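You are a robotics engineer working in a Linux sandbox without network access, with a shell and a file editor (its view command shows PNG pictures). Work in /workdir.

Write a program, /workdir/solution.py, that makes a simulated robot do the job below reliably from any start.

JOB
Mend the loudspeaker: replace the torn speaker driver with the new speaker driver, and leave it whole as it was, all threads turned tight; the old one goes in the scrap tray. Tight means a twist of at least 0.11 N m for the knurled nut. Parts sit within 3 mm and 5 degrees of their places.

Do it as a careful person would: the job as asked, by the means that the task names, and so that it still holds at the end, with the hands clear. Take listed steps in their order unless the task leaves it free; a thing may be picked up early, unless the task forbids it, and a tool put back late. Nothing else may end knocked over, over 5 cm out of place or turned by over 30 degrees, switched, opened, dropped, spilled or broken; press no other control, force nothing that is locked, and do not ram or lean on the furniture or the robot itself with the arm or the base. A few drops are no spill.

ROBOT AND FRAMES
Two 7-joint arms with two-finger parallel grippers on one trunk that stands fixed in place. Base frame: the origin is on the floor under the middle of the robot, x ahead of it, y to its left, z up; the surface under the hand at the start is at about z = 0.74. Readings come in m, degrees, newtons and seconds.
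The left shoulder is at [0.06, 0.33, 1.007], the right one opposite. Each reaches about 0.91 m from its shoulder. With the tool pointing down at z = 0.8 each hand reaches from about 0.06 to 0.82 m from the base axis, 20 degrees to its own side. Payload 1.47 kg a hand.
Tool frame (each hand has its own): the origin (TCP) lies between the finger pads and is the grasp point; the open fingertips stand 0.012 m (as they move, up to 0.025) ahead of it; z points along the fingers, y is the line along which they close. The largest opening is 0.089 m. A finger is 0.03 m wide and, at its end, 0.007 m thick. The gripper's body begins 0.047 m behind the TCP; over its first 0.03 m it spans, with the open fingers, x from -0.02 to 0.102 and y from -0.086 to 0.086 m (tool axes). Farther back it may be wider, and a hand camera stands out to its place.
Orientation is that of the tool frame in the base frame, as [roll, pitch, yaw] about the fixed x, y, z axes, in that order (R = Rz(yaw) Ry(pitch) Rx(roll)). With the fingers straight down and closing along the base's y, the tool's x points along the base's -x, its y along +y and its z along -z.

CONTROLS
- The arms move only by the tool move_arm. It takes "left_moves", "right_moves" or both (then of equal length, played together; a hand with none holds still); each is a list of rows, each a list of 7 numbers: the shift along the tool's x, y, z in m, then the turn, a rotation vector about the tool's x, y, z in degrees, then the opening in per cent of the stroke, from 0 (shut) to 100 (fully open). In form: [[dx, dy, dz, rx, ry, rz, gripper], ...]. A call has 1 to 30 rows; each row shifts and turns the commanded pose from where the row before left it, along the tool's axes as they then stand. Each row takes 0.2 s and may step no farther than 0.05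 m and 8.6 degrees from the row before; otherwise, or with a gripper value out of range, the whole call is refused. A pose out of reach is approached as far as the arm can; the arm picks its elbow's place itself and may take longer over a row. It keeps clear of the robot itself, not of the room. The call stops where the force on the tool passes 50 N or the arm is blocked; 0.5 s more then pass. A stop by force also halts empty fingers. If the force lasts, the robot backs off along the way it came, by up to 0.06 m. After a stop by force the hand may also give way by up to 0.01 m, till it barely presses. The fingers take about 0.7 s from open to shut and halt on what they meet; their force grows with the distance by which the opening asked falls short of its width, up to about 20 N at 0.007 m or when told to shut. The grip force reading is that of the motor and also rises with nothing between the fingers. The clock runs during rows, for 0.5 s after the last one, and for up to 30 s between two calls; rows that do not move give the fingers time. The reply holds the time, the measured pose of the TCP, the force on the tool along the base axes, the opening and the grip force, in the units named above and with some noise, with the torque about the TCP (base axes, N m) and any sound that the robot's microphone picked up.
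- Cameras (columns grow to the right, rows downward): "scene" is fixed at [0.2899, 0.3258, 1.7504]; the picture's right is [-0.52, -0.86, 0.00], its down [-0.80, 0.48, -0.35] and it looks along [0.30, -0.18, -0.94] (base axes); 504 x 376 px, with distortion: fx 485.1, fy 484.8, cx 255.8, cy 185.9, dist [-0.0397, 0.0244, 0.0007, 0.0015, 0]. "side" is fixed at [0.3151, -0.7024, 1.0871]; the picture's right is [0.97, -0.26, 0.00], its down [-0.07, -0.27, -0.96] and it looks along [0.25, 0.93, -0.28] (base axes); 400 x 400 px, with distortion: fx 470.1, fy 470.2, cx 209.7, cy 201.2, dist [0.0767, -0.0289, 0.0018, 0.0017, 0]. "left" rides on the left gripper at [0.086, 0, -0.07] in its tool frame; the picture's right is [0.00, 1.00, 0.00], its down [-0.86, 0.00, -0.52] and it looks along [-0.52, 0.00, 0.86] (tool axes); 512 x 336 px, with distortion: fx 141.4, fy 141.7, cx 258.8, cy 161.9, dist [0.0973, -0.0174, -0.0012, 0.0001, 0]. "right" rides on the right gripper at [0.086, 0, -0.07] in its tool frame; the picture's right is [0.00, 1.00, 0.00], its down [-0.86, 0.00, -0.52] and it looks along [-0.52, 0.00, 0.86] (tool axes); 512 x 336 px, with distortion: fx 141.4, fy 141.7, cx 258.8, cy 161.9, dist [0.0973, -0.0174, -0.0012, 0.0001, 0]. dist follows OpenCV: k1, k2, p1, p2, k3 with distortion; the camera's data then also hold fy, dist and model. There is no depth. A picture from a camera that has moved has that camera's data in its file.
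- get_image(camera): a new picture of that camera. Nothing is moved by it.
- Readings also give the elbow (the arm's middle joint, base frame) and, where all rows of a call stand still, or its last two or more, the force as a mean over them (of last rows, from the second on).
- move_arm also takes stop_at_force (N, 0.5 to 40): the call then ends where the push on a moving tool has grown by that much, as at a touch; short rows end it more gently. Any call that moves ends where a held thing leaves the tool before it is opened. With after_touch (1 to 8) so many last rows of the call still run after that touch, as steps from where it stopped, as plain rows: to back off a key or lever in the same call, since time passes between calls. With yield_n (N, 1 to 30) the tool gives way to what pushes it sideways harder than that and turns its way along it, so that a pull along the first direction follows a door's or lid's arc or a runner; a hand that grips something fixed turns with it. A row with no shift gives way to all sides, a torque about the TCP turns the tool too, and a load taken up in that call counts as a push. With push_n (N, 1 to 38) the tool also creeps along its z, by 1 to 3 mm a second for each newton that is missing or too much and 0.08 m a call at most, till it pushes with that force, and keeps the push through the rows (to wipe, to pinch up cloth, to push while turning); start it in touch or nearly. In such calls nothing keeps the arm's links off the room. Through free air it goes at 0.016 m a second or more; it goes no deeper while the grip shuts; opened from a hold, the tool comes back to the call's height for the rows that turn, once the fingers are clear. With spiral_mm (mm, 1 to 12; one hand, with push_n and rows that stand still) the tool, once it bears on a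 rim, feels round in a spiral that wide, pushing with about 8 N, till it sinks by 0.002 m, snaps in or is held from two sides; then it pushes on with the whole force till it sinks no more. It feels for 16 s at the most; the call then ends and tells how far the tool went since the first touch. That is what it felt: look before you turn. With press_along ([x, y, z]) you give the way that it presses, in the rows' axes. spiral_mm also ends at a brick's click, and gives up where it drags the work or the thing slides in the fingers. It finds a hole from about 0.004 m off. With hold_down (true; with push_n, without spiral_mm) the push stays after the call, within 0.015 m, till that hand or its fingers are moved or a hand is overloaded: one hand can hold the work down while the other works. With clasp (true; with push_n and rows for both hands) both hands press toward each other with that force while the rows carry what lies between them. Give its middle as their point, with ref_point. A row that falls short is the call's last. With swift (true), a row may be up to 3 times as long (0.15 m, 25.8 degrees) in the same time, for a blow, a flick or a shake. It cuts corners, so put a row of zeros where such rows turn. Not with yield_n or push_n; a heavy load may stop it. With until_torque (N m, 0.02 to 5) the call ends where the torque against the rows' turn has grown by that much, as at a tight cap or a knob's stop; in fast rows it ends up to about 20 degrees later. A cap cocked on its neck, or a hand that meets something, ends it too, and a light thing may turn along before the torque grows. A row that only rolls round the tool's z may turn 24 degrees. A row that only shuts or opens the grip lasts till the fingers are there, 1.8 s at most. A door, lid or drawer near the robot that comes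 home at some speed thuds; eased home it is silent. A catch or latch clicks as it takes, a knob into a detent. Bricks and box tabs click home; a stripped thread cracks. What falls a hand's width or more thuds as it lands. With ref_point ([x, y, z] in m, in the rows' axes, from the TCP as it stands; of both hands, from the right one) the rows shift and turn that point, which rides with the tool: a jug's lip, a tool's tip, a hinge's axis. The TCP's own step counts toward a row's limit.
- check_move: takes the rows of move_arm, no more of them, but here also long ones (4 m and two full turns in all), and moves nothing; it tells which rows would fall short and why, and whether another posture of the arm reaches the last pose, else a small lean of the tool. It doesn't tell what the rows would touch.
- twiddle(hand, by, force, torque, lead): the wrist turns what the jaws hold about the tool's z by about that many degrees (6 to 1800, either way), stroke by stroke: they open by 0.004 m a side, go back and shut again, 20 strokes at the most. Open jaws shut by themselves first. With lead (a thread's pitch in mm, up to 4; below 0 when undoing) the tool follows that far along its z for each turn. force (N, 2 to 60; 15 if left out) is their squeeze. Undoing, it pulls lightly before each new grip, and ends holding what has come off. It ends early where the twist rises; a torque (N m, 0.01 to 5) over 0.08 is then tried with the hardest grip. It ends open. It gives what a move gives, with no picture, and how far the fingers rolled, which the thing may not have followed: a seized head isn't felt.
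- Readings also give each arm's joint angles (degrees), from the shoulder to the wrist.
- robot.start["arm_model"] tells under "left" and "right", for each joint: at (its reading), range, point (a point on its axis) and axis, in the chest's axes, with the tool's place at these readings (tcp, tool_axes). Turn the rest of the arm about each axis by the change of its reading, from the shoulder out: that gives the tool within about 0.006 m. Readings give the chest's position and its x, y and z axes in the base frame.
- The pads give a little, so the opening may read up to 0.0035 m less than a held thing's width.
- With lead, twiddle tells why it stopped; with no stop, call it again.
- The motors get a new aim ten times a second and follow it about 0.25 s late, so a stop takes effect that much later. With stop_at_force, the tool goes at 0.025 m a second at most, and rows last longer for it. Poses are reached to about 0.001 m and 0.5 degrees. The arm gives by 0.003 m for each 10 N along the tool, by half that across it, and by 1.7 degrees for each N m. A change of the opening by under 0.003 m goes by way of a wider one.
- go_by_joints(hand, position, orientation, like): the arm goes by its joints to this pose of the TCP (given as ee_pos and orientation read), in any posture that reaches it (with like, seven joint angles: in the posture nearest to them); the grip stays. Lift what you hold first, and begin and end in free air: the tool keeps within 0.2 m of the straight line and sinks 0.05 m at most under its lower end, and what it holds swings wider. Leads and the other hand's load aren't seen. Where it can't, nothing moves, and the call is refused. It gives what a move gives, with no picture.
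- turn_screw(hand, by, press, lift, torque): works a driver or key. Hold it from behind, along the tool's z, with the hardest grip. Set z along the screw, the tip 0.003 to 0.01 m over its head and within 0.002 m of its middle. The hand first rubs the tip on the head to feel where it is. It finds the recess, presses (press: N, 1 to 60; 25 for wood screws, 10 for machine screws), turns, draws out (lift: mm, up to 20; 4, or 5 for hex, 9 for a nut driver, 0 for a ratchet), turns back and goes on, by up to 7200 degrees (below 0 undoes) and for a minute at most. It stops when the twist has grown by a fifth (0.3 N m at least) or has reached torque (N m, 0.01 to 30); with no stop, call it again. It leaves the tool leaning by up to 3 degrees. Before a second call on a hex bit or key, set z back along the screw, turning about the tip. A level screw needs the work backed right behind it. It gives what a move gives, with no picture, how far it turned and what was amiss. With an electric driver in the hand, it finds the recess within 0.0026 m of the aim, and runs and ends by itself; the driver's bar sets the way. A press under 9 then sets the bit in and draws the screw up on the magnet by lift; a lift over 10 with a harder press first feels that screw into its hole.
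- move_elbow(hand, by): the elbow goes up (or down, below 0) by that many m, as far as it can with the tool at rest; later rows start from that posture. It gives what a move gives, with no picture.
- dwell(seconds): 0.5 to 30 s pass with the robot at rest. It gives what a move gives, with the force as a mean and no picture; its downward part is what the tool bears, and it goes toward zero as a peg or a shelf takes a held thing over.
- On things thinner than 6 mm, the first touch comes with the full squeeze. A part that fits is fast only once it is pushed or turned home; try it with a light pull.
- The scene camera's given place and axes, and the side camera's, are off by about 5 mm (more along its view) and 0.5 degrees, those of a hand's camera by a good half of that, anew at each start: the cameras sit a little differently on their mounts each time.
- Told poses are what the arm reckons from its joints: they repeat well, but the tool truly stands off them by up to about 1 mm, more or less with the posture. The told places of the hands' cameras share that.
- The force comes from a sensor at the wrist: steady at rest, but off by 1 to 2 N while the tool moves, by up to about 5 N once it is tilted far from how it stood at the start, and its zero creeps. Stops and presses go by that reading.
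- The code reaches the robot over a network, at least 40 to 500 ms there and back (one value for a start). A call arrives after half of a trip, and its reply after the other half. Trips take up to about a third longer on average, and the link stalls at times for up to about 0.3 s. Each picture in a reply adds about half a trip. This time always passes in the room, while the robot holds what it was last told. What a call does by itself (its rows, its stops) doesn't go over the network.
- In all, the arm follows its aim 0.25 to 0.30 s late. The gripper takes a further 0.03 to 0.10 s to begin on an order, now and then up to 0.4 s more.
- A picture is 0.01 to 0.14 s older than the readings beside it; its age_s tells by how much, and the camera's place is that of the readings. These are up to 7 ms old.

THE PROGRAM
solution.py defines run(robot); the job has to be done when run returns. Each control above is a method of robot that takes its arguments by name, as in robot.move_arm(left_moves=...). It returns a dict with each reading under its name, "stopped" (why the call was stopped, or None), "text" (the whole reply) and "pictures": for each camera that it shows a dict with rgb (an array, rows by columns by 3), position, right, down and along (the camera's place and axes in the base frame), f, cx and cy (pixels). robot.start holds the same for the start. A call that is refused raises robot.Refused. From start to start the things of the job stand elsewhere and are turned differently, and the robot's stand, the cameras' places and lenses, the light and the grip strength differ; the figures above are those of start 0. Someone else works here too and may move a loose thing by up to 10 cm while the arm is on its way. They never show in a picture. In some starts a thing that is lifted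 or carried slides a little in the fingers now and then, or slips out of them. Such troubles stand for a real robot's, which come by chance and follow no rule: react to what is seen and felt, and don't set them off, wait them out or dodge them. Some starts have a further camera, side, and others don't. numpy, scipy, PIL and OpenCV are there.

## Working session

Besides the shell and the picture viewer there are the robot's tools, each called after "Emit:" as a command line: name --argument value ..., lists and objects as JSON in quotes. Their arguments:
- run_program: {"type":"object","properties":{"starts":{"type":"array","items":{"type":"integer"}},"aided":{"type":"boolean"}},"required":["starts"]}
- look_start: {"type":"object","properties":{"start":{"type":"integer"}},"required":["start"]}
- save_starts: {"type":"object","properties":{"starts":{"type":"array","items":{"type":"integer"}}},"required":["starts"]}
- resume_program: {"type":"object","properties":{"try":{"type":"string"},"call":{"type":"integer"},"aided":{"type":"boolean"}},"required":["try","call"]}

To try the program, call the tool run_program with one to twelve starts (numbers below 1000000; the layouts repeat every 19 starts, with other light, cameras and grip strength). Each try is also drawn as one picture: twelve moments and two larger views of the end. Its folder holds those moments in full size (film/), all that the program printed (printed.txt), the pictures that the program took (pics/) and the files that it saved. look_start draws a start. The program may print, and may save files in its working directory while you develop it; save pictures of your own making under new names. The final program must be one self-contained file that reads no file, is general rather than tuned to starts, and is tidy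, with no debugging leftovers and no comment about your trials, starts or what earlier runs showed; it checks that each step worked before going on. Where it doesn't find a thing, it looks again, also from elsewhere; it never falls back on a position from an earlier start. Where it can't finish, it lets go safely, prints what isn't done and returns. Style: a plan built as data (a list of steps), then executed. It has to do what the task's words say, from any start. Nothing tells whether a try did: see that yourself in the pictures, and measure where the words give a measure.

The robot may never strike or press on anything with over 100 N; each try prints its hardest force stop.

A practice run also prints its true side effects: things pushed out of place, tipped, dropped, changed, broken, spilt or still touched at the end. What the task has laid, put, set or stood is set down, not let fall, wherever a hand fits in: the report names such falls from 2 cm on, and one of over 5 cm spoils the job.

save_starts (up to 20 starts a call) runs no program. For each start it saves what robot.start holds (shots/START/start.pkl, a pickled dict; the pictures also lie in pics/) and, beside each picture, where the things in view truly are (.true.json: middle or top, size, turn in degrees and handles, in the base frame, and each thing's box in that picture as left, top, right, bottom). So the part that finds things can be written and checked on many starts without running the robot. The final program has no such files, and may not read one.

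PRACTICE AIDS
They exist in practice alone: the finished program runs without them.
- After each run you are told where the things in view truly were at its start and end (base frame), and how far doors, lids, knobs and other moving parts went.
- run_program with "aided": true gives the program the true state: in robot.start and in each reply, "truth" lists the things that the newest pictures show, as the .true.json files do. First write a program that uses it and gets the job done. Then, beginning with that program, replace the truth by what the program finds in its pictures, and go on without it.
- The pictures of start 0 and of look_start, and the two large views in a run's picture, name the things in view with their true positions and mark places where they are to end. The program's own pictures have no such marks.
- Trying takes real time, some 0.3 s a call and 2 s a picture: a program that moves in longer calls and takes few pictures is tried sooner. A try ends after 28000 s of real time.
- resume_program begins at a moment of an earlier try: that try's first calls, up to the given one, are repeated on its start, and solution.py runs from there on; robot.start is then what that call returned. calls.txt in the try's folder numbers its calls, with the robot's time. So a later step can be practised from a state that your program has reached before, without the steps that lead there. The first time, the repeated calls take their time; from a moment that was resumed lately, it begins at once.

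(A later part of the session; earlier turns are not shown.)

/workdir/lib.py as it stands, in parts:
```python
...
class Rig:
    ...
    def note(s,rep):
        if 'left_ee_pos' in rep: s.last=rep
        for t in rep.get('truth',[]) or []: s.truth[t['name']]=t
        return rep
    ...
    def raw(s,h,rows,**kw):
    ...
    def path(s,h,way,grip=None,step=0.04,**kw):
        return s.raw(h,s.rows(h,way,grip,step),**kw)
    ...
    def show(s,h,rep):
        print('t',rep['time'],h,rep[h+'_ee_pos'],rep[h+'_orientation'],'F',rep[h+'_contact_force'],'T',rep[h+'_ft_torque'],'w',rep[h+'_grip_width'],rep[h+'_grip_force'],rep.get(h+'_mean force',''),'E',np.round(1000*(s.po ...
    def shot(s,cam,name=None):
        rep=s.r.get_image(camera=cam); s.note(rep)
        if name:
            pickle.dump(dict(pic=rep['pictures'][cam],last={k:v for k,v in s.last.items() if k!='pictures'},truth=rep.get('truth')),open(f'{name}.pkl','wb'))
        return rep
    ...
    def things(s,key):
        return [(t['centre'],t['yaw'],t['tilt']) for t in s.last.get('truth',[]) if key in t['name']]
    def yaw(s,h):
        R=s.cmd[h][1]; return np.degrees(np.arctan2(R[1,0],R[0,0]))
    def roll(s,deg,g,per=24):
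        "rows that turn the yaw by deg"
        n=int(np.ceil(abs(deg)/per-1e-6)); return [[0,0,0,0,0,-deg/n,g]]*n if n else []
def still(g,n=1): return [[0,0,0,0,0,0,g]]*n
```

```bash
cd /workdir; cut -c1-330 runs/010_start0/printed.txt | head -20
```

```text
open [-0.01 -0.01  0.   -0.01 -0.01 -0.01 -0.01 -0.01]
shut [ 0.02  0.04  0.04 -0.01  0.04]
-23 -22.9 0.11 [0.04 0.03 0.04] 0.0132 [-0.3, -0.3, 0.1] ([0.585, 0.119, 0.826], -39.0, 0) [([0.588, 0.153, 0.783], -124.0, 0)] []
-31 -30.9 0.05 [0.03 0.02 0.02] 0.0135 [-0.4, 0.1, -0.2] ([0.585, 0.119, 0.826], -40.0, 0) [([0.588, 0.153, 0.783], -124.0, 0)] []
-39 -38.8 0.01 [ 0.01 -0.01 -0.01] 0.0141 [-0.2, 0.3, 0.0] ([0.585, 0.119, 0.826], -40.0, 0) [([0.588, 0.153, 0.783], -124.0, 0)] []
-47 -46.9 0.01 [-0.02 -0.03 -0.02] 0.0141 [-0.3, -0.3, 0.1] ([0.585, 0.119, 0.826], -40.0, 0) [([0.588, 0.153, 0.783], -124.0, 0)] []
-55 -55.1 -0.04 [-0.04 -0.04 -0.03] 0.0135 [0.0, -0.1, 0.0] ([0.585, 0.119, 0.826], -40.0, 0) [([0.588, 0.153, 0.783], -124.0, 0)] []
-63 -63.1 0.03 [ 0.01 -0.01  0.  ] 0.0129 [-0.7, 0.1, -0.1] ([0.585, 0.119, 0.826], -40.0, 0) [([0.588, 0.153, 0.783], -124.0, 0)] []
-71 -70.8 0.07 [0.04 0.04 0.03] 0.0135 [-0.8, 0.1, 0.0] ([0.585, 0.119, 0.826], -40.0, 0) [([0.588, 0.153, 0.783], -124.0, 0)] []
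-79 -78.8 0.04 [0.02 0.02 0.03] 0.0141 [-0.4, -0.3, -0.1] ([0.585, 0.119, 0.826], -41.0, 0) [([0.588, 0.153, 0.783], -124.0, 0)] []
-87 -86.9 0.04 [0.02 0.02 0.01] 0.0141 [-0.5, 0.3, -0.1] ([0.585, 0.119, 0.826], -41.0, 0) [([0.588, 0.153, 0.783], -124.0, 0)] []
-95 -95.2 -0.01 [-0.02 -0.02 -0.03] 0.0135 [-0.1, 0.1, -0.1] ([0.585, 0.119, 0.826], -41.0, 0) [([0.588, 0.153, 0.783], -124.0, 0)] []
-103 -103.1 -0.04 [-0.04 -0.04 -0.06] 0.0132 [-0.7, 0.5, 0.0] ([0.585, 0.119, 0.826], -41.0, 0) [([0.588, 0.153, 0.783], -124.0, 0)] []
-111 -110.9 0.04 [0.04 0.05 0.05] 0.0132 [-0.1, -0.3, -0.1] ([0.585, 0.119, 0.826], -41.0, 0) [([0.588, 0.153, 0.783], -124.0, 0)] []
-119 -118.7 0.05 [0.03 0.04 0.02] 0.0135 [-0.5, 0.0, -0.1] ([0.585, 0.119, 0.826], -41.0, 0) [([0.588, 0.153, 0.783], -124.0, 0)] []
-127 -126.8 0.03 [0.03 0.02 0.03] 0.0141 [1.1, 1.3, 0.1] ([0.585, 0.119, 0.826], -41.0, 0) [([0.588, 0.153, 0.783], -124.0, 0)] []
-135 -135.0 0.02 [ 0.   -0.01 -0.01] 0.0141 [-0.7, 0.3, 0.0] ([0.585, 0.119, 0.826], -41.0, 0) [([0.588, 0.153, 0.783], -124.0, 0)] []
-143 -143.1 -0.03 [-0.04 -0.03 -0.04] 0.0135 [0.5, 0.2, 0.0] ([0.585, 0.119, 0.826], -41.0, 0) [([0.588, 0.153, 0.783], -124.0, 0)] []
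t 330.7 left [0.5847, 0.1193, 0.8543] [179.7, 0.1, -133.0] F [-0.3, 0.1, 0.0] T [0.0, -0.03, -0.02] w 0.0219 0.0 [-0.42, 0.02, 0.1] E [0.3 0.5 0.3]  ['fingers rolled: 90.0', 'strokes: 2']
([0.585, 0.119, 0.826], -42.0, 0) [([0.588, 0.153, 0.783], -124.0, 0)]
```

```bash
cd /workdir; cat > solution.py <<'E'
import sys,time; sys.path.insert(0,'/workdir')
from lib import *
def run(robot):
    g=Rig(robot); h='left'; O=25
    def nut(): g.shot(h); print('   ',g.things('nut')[-1],g.things('cabinet'))
    g.raw(h,g.roll(100,O))
    for tq,per in [(0.08,3),(0.10,3),(0.12,3),(0.14,3),(0.16,3),(0.12,8),(0.14,8),(0.17,8),(0.14,20),(0.17,20)]:
        g.quiet=True; g.raw(h,still(0,3)); g.quiet=False
        print(tq,per,end=' '); y=g.yaw(h)
        g.raw(h,g.roll(-80,0,per),until_torque=tq); nut()
        g.quiet=True; g.raw(h,still(O)+g.roll(y-g.yaw(h),O)); g.quiet=False
    for tq in (0.13,0.18,0.25,0.4):
        print(tq,end=' ')
        rep=g.note(robot.twiddle(hand=h,by=120,torque=tq,force=60,lead=0.7)); g.show(h,rep); nut()
E
```

```text
(no output)
```

Emit:
resume_program --try "009_start0" --call 120 --aided true

```text
start 0: the program ran to its end; ended at 340 s after 49 calls; force stops 0; side effects: none; picture: runs/011_start0/film.png
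truly, at the start (base frame, m): loudspeaker cabinet middle [0.588, 0.153, 0.783], turned -124.0 degrees; new speaker driver middle [0.548, 0.477, 0.765], turned 170.0 degrees; speaker grille middle [0.606, 0.18, 0.828], turned -124.0 degrees; speaker scrap top [0.593, -0.145, 0.744], turned -104.0 degrees; spares tray middle [0.562, 0.416, 0.747], turned -80.0 degrees; scrap tray middle [0.593, -0.145, 0.754], turned -104.0 degrees
truly, at the end (base frame, m): loudspeaker cabinet middle [0.588, 0.153, 0.783], turned -124.0 degrees; new speaker driver middle [0.548, 0.477, 0.765], turned 170.0 degrees; knurled nut middle [0.626, 0.241, 0.826], turned -124.0 degrees; knurled nut middle [0.655, 0.222, 0.826], turned -124.0 degrees; knurled nut middle [0.557, 0.138, 0.826], turned -124.0 degrees; knurled nut middle [0.585, 0.119, 0.826], turned -44.0 degrees; speaker grille middle [0.401, 0.399, 0.753], turned -90.0 degrees; torn speaker driver middle [0.606, 0.18, 0.806], turned -124.0 degrees; speaker scrap top [0.593, -0.145, 0.744], turned -104.0 degrees; scrap tray middle [0.593, -0.145, 0.754], turned -104.0 degrees; loudspeaker leaflet middle [0.846, 0.255, 0.873], turned -86.0 degrees; spares tray middle [0.562, 0.416, 0.747], turned -80.0 degrees; screen cloth middle [0.809, -0.172, 0.753], its own corners [[0.691, -0.276, 0.741], [0.902, -0.276, 0.741], [0.919, -0.079, 0.744], [0.701, -0.074, 0.742]], 43% lying open
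 -0.1, 0.1] T [0.0, -0.05, -0.02] w 0.0132 19.9  E [0. 0. 0.] stopped in row 4 (left hand): the torque grew by the amount asked; the commanded pose is n []
    ([0.585, 0.119, 0.826], -39.0, 0) [([0.588, 0.153, 0.783], -124.0, 0)]
0.14 8 t 273.1 left [0.5849, 0.1197, 0.8533] [-179.9, -0.1, 69.4] F [0.1, -0.2, -0.1] T [-0.05, 0.0, 0.03] w 0.0132 19.8  E [0. 0. 0.] stopped in row 4 (left hand): the torque grew by the amount asked; the commanded pose is n []
    ([0.585, 0.119, 0.826], -40.0, 0) [([0.588, 0.153, 0.783], -124.0, 0)]
0.17 8 t 279.8 left [0.5852, 0.1187, 0.8533] [180.0, 0.2, 5.1] F [-0.4, -2.4, -0.1] T [-0.05, 0.0, 0.01] w 0.0141 19.6  E [ 0.3 -1.   0. ]  []
    ([0.585, 0.119, 0.826], -40.0, 0) [([0.588, 0.153, 0.783], -124.0, 0)]
0.14 20 t 285.2 left [0.5848, 0.1189, 0.8537] [-179.8, -0.2, 21.1] F [-0.9, 0.1, 0.1] T [-0.05, -0.05, -0.01] w 0.0132 19.5  E [0. 0. 0.] stopped in row 4 (left hand): the torque grew by the amount asked; the commanded pose is n []
    ([0.585, 0.119, 0.826], -41.0, 0) [([0.588, 0.153, 0.783], -124.0, 0)]
0.17 20 t 291.1 left [0.5858, 0.119, 0.8533] [-179.9, -0.5, 5.0] F [1.2, -1.0, -0.1] T [-0.04, -0.14, 0.07] w 0.0141 20.0  E [ 1.   0.1 -0.4]  []
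    ([0.585, 0.119, 0.826], -41.0, 0) [([0.588, 0.153, 0.783], -124.0, 0)]
0.13 t 306.9 left [0.5839, 0.1174, 0.8537] [179.8, -0.2, 67.9] F [-0.4, -0.1, 0.0] T [0.02, -0.06, -0.02] w 0.0216 0.0 [-0.5, -0.06, -0.1] E [-0.9 -1.5  0. ] the twist at the wrist rose to the torque asked for ['fingers rolled: 11.0', 'strokes: 2', 'stopped: the twist at the wrist rose to the torque asked for']
    ([0.585, 0.119, 0.826], -41.0, 0) [([0.588, 0.153, 0.783], -124.0, 0)]
0.18 t 315.5 left [0.5841, 0.1191, 0.8534] [-179.8, -0.4, -52.3] F [-0.5, 0.1, -0.1] T [-0.02, -0.06, -0.02] w 0.0207 0.1 [-0.21, -0.05, -0.17] E [-0.7  0.2 -0.3]  ['fingers rolled: 120.0', 'strokes: 2']
    ([0.585, 0.119, 0.826], -42.0, 0) [([0.588, 0.153, 0.783], -124.0, 0)]
0.25 t 324.1 left [0.5846, 0.119, 0.8534] [179.9, 0.5, -172.2] F [-0.5, 0.0, -0.2] T [0.01, -0.06, -0.02] w 0.0219 0.0 [-0.4, -0.15, -0.03] E [-0.2  0.1 -0.3]  ['fingers rolled: 120.0', 'strokes: 2']
    ([0.585, 0.119, 0.826], -43.0, 0) [([0.588, 0.153, 0.783], -124.0, 0)]
0.4 t 339.6 left [0.5845, 0.1187, 0.8535] [-179.8, 0.5, -171.9] F [-0.6, -0.1, -0.3] T [0.02, -0.08, -0.02] w 0.0219 0.1 [-0.46, 0.08, -0.25] E [-0.3 -0.2 -0.2]  ['fingers rolled: 120.0', 'strokes: 2']
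    ([0.585, 0.119, 0.826], -44.0, 0) [([0.588, 0.153, 0.783], -124.0, 0)]
```

```bash
cd /workdir; cut -c1-430 runs/011_start0/printed.txt | head -21
```

```text
t 239.6 left [0.5843, 0.1193, 0.8537] [-179.8, 0.1, 84.9] F [-0.2, 0.1, -0.2] T [0.0, -0.02, -0.01] w 0.0225 0.1  E [-0.1  0.5 -0.3]  []
0.08 3 t 242.6 left [0.5846, 0.119, 0.8538] [-179.9, 0.0, 77.7] F [0.4, 0.0, -0.1] T [-0.01, -0.05, -0.07] w 0.0129 19.7  E [0. 0. 0.] stopped in row 4 (left hand): the torque grew by the amount asked; the commanded pose is n []
    ([0.585, 0.119, 0.826], -35.0, 0) [([0.588, 0.153, 0.783], -124.0, 0)]
0.1 3 t 247.4 left [0.5847, 0.1194, 0.8538] [-179.9, -0.1, 76.0] F [-0.5, 0.2, 0.0] T [0.02, -0.09, -0.04] w 0.0132 19.7  E [0. 0. 0.] stopped in row 5 (left hand): the torque grew by the amount asked; the commanded pose is n []
    ([0.585, 0.119, 0.826], -35.0, 0) [([0.588, 0.153, 0.783], -124.0, 0)]
0.12 3 t 252.2 left [0.5847, 0.1192, 0.8539] [-179.9, -0.1, 74.3] F [-0.5, 0.1, -0.1] T [-0.04, -0.06, -0.03] w 0.0132 19.9  E [0. 0. 0.] stopped in row 5 (left hand): the torque grew by the amount asked; the commanded pose is n []
    ([0.585, 0.119, 0.826], -36.0, 0) [([0.588, 0.153, 0.783], -124.0, 0)]
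0.14 3 t 258.1 left [0.5841, 0.1179, 0.8538] [180.0, -0.2, 72.8] F [-0.2, 0.1, 0.2] T [-0.01, -0.07, -0.01] w 0.0132 19.6  E [0. 0. 0.] stopped in row 5 (left hand): the torque grew by the amount asked; the commanded pose is n []
    ([0.585, 0.119, 0.826], -36.0, 0) [([0.588, 0.153, 0.783], -124.0, 0)]
0.16 3 t 263.2 left [0.5841, 0.1179, 0.8537] [180.0, -0.1, 70.8] F [-0.3, 0.2, 0.1] T [-0.03, -0.06, -0.01] w 0.0132 20.0  E [0. 0. 0.] stopped in row 6 (left hand): the torque grew by the amount asked; the commanded pose is n []
    ([0.585, 0.119, 0.826], -38.0, 0) [([0.588, 0.153, 0.783], -124.0, 0)]
0.12 8 t 267.9 left [0.5846, 0.1184, 0.8536] [-180.0, -0.1, 71.6] F [0.0, -0.1, 0.1] T [0.0, -0.05, -0.02] w 0.0132 19.9  E [0. 0. 0.] stopped in row 4 (left hand): the torque grew by the amount asked; the commanded pose is n []
    ([0.585, 0.119, 0.826], -39.0, 0) [([0.588, 0.153, 0.783], -124.0, 0)]
0.14 8 t 273.1 left [0.5849, 0.1197, 0.8533] [-179.9, -0.1, 69.4] F [0.1, -0.2, -0.1] T [-0.05, 0.0, 0.03] w 0.0132 19.8  E [0. 0. 0.] stopped in row 4 (left hand): the torque grew by the amount asked; the commanded pose is n []
    ([0.585, 0.119, 0.826], -40.0, 0) [([0.588, 0.153, 0.783], -124.0, 0)]
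0.17 8 t 279.8 left [0.5852, 0.1187, 0.8533] [180.0, 0.2, 5.1] F [-0.4, -2.4, -0.1] T [-0.05, 0.0, 0.01] w 0.0141 19.6  E [ 0.3 -1.   0. ]  []
    ([0.585, 0.119, 0.826], -40.0, 0) [([0.588, 0.153, 0.783], -124.0, 0)]
0.14 20 t 285.2 left [0.5848, 0.1189, 0.8537] [-179.8, -0.2, 21.1] F [-0.9, 0.1, 0.1] T [-0.05, -0.05, -0.01] w 0.0132 19.5  E [0. 0. 0.] stopped in row 4 (left hand): the torque grew by the amount asked; the commanded pose is n []
    ([0.585, 0.119, 0.826], -41.0, 0) [([0.588, 0.153, 0.783], -124.0, 0)]
0.17 20 t 291.1 left [0.5858, 0.119, 0.8533] [-179.9, -0.5, 5.0] F [1.2, -1.0, -0.1] T [-0.04, -0.14, 0.07] w 0.0141 20.0  E [ 1.   0.1 -0.4]  []
    ([0.585, 0.119, 0.826], -41.0, 0) [([0.588, 0.153, 0.783], -124.0, 0)]
```

```bash
cd /workdir && ls && cat lib.py && cat cam.py && cat kin.py && cat mont.py && nproc && free -g
```

```text
__pycache__
cam.py
kin.py
lib.py
mont.py
my
pics
runs
shots
solution.py
start0
import numpy as np, pickle, json
from scipy.spatial.transform import Rotation as Rot
np.set_printoptions(precision=4,suppress=True,linewidth=160)
def down(yaw):
    "tool pointing down, its x axis at this yaw (deg)"
    a=np.radians(yaw); c,s=np.cos(a),np.sin(a)
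    return np.array([[c,s,0],[s,-c,0],[0,0,-1.]])
def Rz(d):
    return Rot.from_euler('z',d,degrees=True).as_matrix()
class Rig:
    def __init__(s,robot):
        s.r=robot; s.last=robot.start; s.truth={}; s.n=0
        s.grip={h:100*robot.start[h+'_grip_width']/0.0888 for h in('left','right')}
        s.grip={h:min(100,v) for h,v in s.grip.items()}
        s.note(robot.start); s.cmd={h:s.pose(h) for h in('left','right')}; s.quiet=False
    def note(s,rep):
        if 'left_ee_pos' in rep: s.last=rep
        for t in rep.get('truth',[]) or []: s.truth[t['name']]=t
        return rep
    def pose(s,h):
        return np.array(s.last[h+'_ee_pos']),Rot.from_euler('xyz',s.last[h+'_orientation'],degrees=True).as_matrix()
    def rows(s,h,way,grip=None,step=0.04,turn=8.0):
        p,R=s.cmd[h]; g=s.grip[h] if grip is None else grip; out=[]
        for q,Q in way:
            q=np.array(q,float); Q=R if Q is None else Q
            rv=Rot.from_matrix(R.T@Q).as_rotvec(degrees=True)
            n=max(1,int(np.ceil(max(np.linalg.norm(q-p)/step,np.linalg.norm(rv)/turn))))
            d=(q-p)/n; dR=Rot.from_rotvec(rv/n,degrees=True).as_matrix()
            for i in range(n):
                out.append([*map(float,R.T@d),*map(float,rv/n),g]); R=R@dR
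            p=q
        return out
    def go(s,h,q,Q=None,grip=None,step=0.04,**kw):
        return s.path(h,[(q,Q)],grip,step,**kw)
    def raw(s,h,rows,**kw):
        while rows:
            part=rows[:30]; rows=rows[30:]
            rep=s.note(s.r.move_arm(**{h+'_moves':part},**kw))
            p,R=s.cmd[h]; p0=p
            for r in part:
                p=p+R@np.array(r[:3]); R=R@Rot.from_rotvec(r[3:6],degrees=True).as_matrix()
            s.grip[h]=part[-1][6]
            if rep['stopped'] or 'out of reach' in rep['text']:
                m,M=s.pose(h); d=p-p0
                if np.linalg.norm(d)>1e-4 and 'row\'s line' in (rep['stopped'] or ''):
                    d/=np.linalg.norm(d); p=p0+d*(d@(m-p0))
                else: p,R=m,M
                s.cmd[h]=(p,R); break
            s.cmd[h]=(p,R)
        if not s.quiet: s.show(h,rep)
        return rep
    def path(s,h,way,grip=None,step=0.04,**kw):
        return s.raw(h,s.rows(h,way,grip,step),**kw)
    def fingers(s,h,g,n=1):
        s.grip[h]=g
        rep=s.note(s.r.move_arm(**{h+'_moves':[[0,0,0,0,0,0,g]]*n})); s.show(h,rep); return rep
    def show(s,h,rep):
        print('t',rep['time'],h,rep[h+'_ee_pos'],rep[h+'_orientation'],'F',rep[h+'_contact_force'],'T',rep[h+'_ft_torque'],'w',rep[h+'_grip_width'],rep[h+'_grip_force'],rep.get(h+'_mean force',''),'E',np.round(1000*(s.pose(h)[0]-s.cmd[h][0]),1),(rep['stopped'] or '')[:90],[l for l in rep['text'].split('\n') if not l.startswith(('left_','right_','chest','time','left joints','right joints','stopped in'))])
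    def shot(s,cam,name=None):
        rep=s.r.get_image(camera=cam); s.note(rep)
        if name:
            pickle.dump(dict(pic=rep['pictures'][cam],last={k:v for k,v in s.last.items() if k!='pictures'},truth=rep.get('truth')),open(f'{name}.pkl','wb'))
        return rep
    def plane_ik(s,h,p,yaw):
        side=1 if h=='left' else -1
        d=np.array(p)-[0.06,0.33*side,1.007]
        az=np.degrees(np.arctan2(d[1],d[0])); r=np.hypot(d[0],d[1])-0.076; z=d[2]+0.247
        l1=np.hypot(0.293,0.0525); l2=np.hypot(0.3425,0.0775); D=np.hypot(r,z)
        a1=np.arccos(np.clip((l1*l1+D*D-l2*l2)/(2*l1*D),-1,1)); a2=np.arccos(np.clip((l2*l2+D*D-l1*l1)/(2*l2*D),-1,1))
        t=np.arctan2(r,z)
        j2=np.degrees(t-a1-np.arctan2(0.0525,0.293)); j24=np.degrees(t+a2+np.arctan2(0.0775,0.3425))
        j7=side*((yaw-az+180)%360-180)
        return [-side*az,j2,0,j24-j2,0,180-j24,j7]
    def jump(s,h,p,yaw):
        like=[float(x) for x in s.plane_ik(h,p,yaw)]
        print('like',np.round(like,1))
        rep=s.note(s.r.go_by_joints(hand=h,position=[float(x) for x in p],orientation=[180.0,0.0,float((yaw+180)%360-180)],like=like)); s.cmd[h]=(np.array(p,float),down(yaw)); s.show(h,rep); return rep
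    def things(s,key):
        return [(t['centre'],t['yaw'],t['tilt']) for t in s.last.get('truth',[]) if key in t['name']]
    def yaw(s,h):
        R=s.cmd[h][1]; return np.degrees(np.arctan2(R[1,0],R[0,0]))
    def roll(s,deg,g,per=24):
        "rows that turn the yaw by deg"
        n=int(np.ceil(abs(deg)/per-1e-6)); return [[0,0,0,0,0,-deg/n,g]]*n if n else []
def still(g,n=1): return [[0,0,0,0,0,0,g]]*n
import numpy as np,cv2,pickle,json
class Cam:
    def __init__(s,pic):
        s.rgb=pic['rgb']; s.p=np.array(pic['position'],float)
        R=np.array([pic['right'],pic['down'],pic['along']],float); u,_,v=np.linalg.svd(R); s.R=u@v
        s.f=np.array([pic['f'],pic.get('fy',pic['f'])]); s.c=np.array([pic['cx'],pic['cy']]); s.d=np.array(pic.get('dist',[0]*5),float)
    def proj(s,P):
        X=(np.asarray(P)-s.p)@s.R.T; z=np.maximum(X[...,2],1e-4); x=X[...,0]/z;y=X[...,1]/z
        r=np.minimum(x*x+y*y,4.5);k1,k2,p1,p2,k3=s.d; k=1+k1*r+k2*r*r+k3*r**3
        return np.stack([x*k+2*p1*x*y+p2*(r+2*x*x),y*k+p1*(r+2*y*y)+2*p2*x*y],-1)*s.f+s.c
    def at(s,uv,z):
        K=np.array([[s.f[0],0,s.c[0]],[0,s.f[1],s.c[1]],[0,0,1]])
        xy=cv2.undistortPoints(np.array(uv,float).reshape(-1,1,2),K,s.d).reshape(-1,2)
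        d=np.c_[xy,np.ones(len(xy))]@s.R
        return s.p+d*((z-s.p[2])/d[:,2])[:,None]
    def ortho(s,x0,x1,y0,y1,z,res):
        X,Y=np.meshgrid(np.arange(x1,x0,-res),np.arange(y1,y0,-res),indexing='ij')
        uv=s.proj(np.stack([X,Y,0*X+z],-1)).astype(np.float32)
        return cv2.remap(s.rgb,uv[...,0],uv[...,1],cv2.INTER_LINEAR)
def load(png):
    from PIL import Image
    d=json.load(open(png[:-4]+'.json')); d['rgb']=np.array(Image.open(png).convert('RGB')); return d
import numpy as np
from scipy.spatial.transform import Rotation as Rot
def rod(a,t):
    K=np.array([[0,-a[2],a[1]],[a[2],0,-a[0]],[-a[1],a[0],0]])
    return np.eye(3)+np.sin(t)*K+(1-np.cos(t))*K@K
class Arm:
    def __init__(s,start,h):
        m=start['arm_model'][h]; C=np.array(start['chest axes']).T; o=np.array(start['chest position'])
        s.at=np.array(m['at']); s.rng=np.array(m['range'])
        s.pt=np.array(m['point'])@C.T+o; s.ax=np.array(m['axis'])@C.T; s.ax/=np.linalg.norm(s.ax,axis=1)[:,None]
        s.tcp=C@np.array(m['tcp'])+o; s.R=C@np.array(m['tool_axes']).T
    def fk(s,q):
        R=np.eye(3);t=np.zeros(3);P=[];A=[]
        for i in range(7):
            P.append(R@s.pt[i]+t);A.append(R@s.ax[i])
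            r=rod(s.ax[i],np.radians(q[i]-s.at[i]))
            t=t+R@(s.pt[i]-r@s.pt[i]);R=R@r
        return R@s.tcp+t,R@s.R,np.array(P),np.array(A)
import sys
from PIL import Image
def mont(files,out,cols,scale=1):
    ims=[Image.open(f).convert('RGB') for f in files]
    w=max(i.width for i in ims);h=max(i.height for i in ims)
    rows=(len(ims)+cols-1)//cols
    M=Image.new('RGB',(w*cols,h*rows))
    for k,i in enumerate(ims): M.paste(i,((k%cols)*w,(k//cols)*h))
    if scale!=1: M=M.resize((int(M.width*scale),int(M.height*scale)),Image.LANCZOS)
    M.save(out)
if __name__=='__main__':
    mont(sys.argv[4:],sys.argv[1],int(sys.argv[2]),float(sys.argv[3]))
2
               total        used        free      shared  buff/cache   available
Mem:               3           0           3           0           0           3
Swap:              0           0           0
```

```bash
cd /workdir && cat solution.py && ls runs shots shots/0 shots/0/pics && cat shots/0/pics/*scene*.true.json | head -120
```

```text
import sys,time; sys.path.insert(0,'/workdir')
from lib import *
def run(robot):
    g=Rig(robot); h='left'; O=25
    def nut(): g.shot(h); print('   ',g.things('nut')[-1],g.things('cabinet'))
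    g.raw(h,g.roll(100,O))
    for tq,per in [(0.08,3),(0.10,3),(0.12,3),(0.14,3),(0.16,3),(0.12,8),(0.14,8),(0.17,8),(0.14,20),(0.17,20)]:
        g.quiet=True; g.raw(h,still(0,3)); g.quiet=False
        print(tq,per,end=' '); y=g.yaw(h)
        g.raw(h,g.roll(-80,0,per),until_torque=tq); nut()
        g.quiet=True; g.raw(h,still(O)+g.roll(y-g.yaw(h),O)); g.quiet=False
    for tq in (0.13,0.18,0.25,0.4):
        print(tq,end=' ')
        rep=g.note(robot.twiddle(hand=h,by=120,torque=tq,force=60,lead=0.7)); g.show(h,rep); nut()
runs:
002_start0
003_start0
004_start0
005_start0
006_start1
007_start0
008_start0
009_start0
010_start0
011_start0

shots:
0
1
10
11
12
13
14
15
16
17
18
2
3
4
5
6
7
8
9

shots/0:
pics
start.pkl

shots/0/pics:
000_left.json
000_left.png
000_left.true.json
000_right.json
000_right.png
000_right.true.json
000_scene.json
000_scene.png
000_scene.true.json
000_side.json
000_side.png
000_side.true.json
{"time_s": 0.0, "things": [{"name": "loudspeaker cabinet", "centre": [0.588, 0.153, 0.783], "size": [0.28, 0.11, 0.087], "yaw": -124.0, "tilt": 0, "foot_top_z": [0.74, 0.827], "box": [184, 162, 322, 229]}, {"name": "new speaker driver", "centre": [0.548, 0.477, 0.765], "size": [0.144, 0.052, 0.043], "yaw": 170.0, "tilt": 0, "foot_top_z": [0.744, 0.787], "box": [104, 252, 145, 330]}, {"name": "speaker grille", "centre": [0.606, 0.18, 0.828], "size": [0.19, 0.059, 0.026], "yaw": -124.0, "tilt": 0, "foot_top_z": [0.815, 0.841], "box": [189, 169, 285, 205]}, {"name": "speaker scrap", "top": [0.593, -0.145, 0.744], "size": [0.194, 0.124], "yaw": -104.0}, {"name": "spares tray", "centre": [0.562, 0.416, 0.747], "size": [0.18, 0.1, 0.014], "yaw": -80.0, "tilt": 0, "foot_top_z": [0.74, 0.754], "box": [104, 255, 149, 308]}, {"name": "scrap tray", "centre": [0.593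, -0.145, 0.754], "size": [0.2, 0.13, 0.028], "yaw": -104.0, "tilt": 0, "foot_top_z": [0.74, 0.768], "box": [315, 98, 417, 172]}]}
```

```bash
cd /workdir && python3 mont.py my/a1.png 2 1.5 start0/pics/000_scene.png start0/pics/000_left.png start0/pics/000_right.png start0/pics/000_side.png && python3 mont.py my/a2.png 4 1 $(for i in $(seq 0 18); do echo shots/$i/pics/000_scene.png; done); ls my; cat runs/003_start0/calls.txt | head -50
```

```text
a.png
a1.png
a2.png
b.png
o00.png
o01.png
o02.png
o03.png
o04.png
o05.png
o06.png
o07.png
o08.png
o09.png
o10.png
o11.png
o12.png
o13.png
o14.png
o15.png
o16.png
o17.png
o18.png
1 5.6 s go_by_joints
2 7.5 s move_arm
3 7.7 s get_image
4 8.9 s move_arm
5 9.2 s get_image
6 10.4 s move_arm
7 11.9 s move_arm
8 13.5 s move_arm
9 13.7 s get_image
10 14.0 s get_image
11 15.0 s move_arm
12 16.0 s move_arm
13 17.0 s move_arm
14 17.9 s move_arm
15 18.8 s move_arm
16 19.7 s move_arm
17 20.6 s move_arm
18 21.6 s move_arm
19 22.5 s move_arm
20 22.7 s get_image
21 23.0 s get_image
22 25.9 s move_arm
23 28.2 s move_arm
24 29.8 s move_arm
25 30.0 s get_image
26 30.3 s get_image
27 31.8 s move_arm
28 33.3 s move_arm
29 33.5 s get_image
30 35.6 s move_arm
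31 35.8 s get_image
32 36.1 s get_image
33 37.3 s move_arm
34 37.5 s get_image
```

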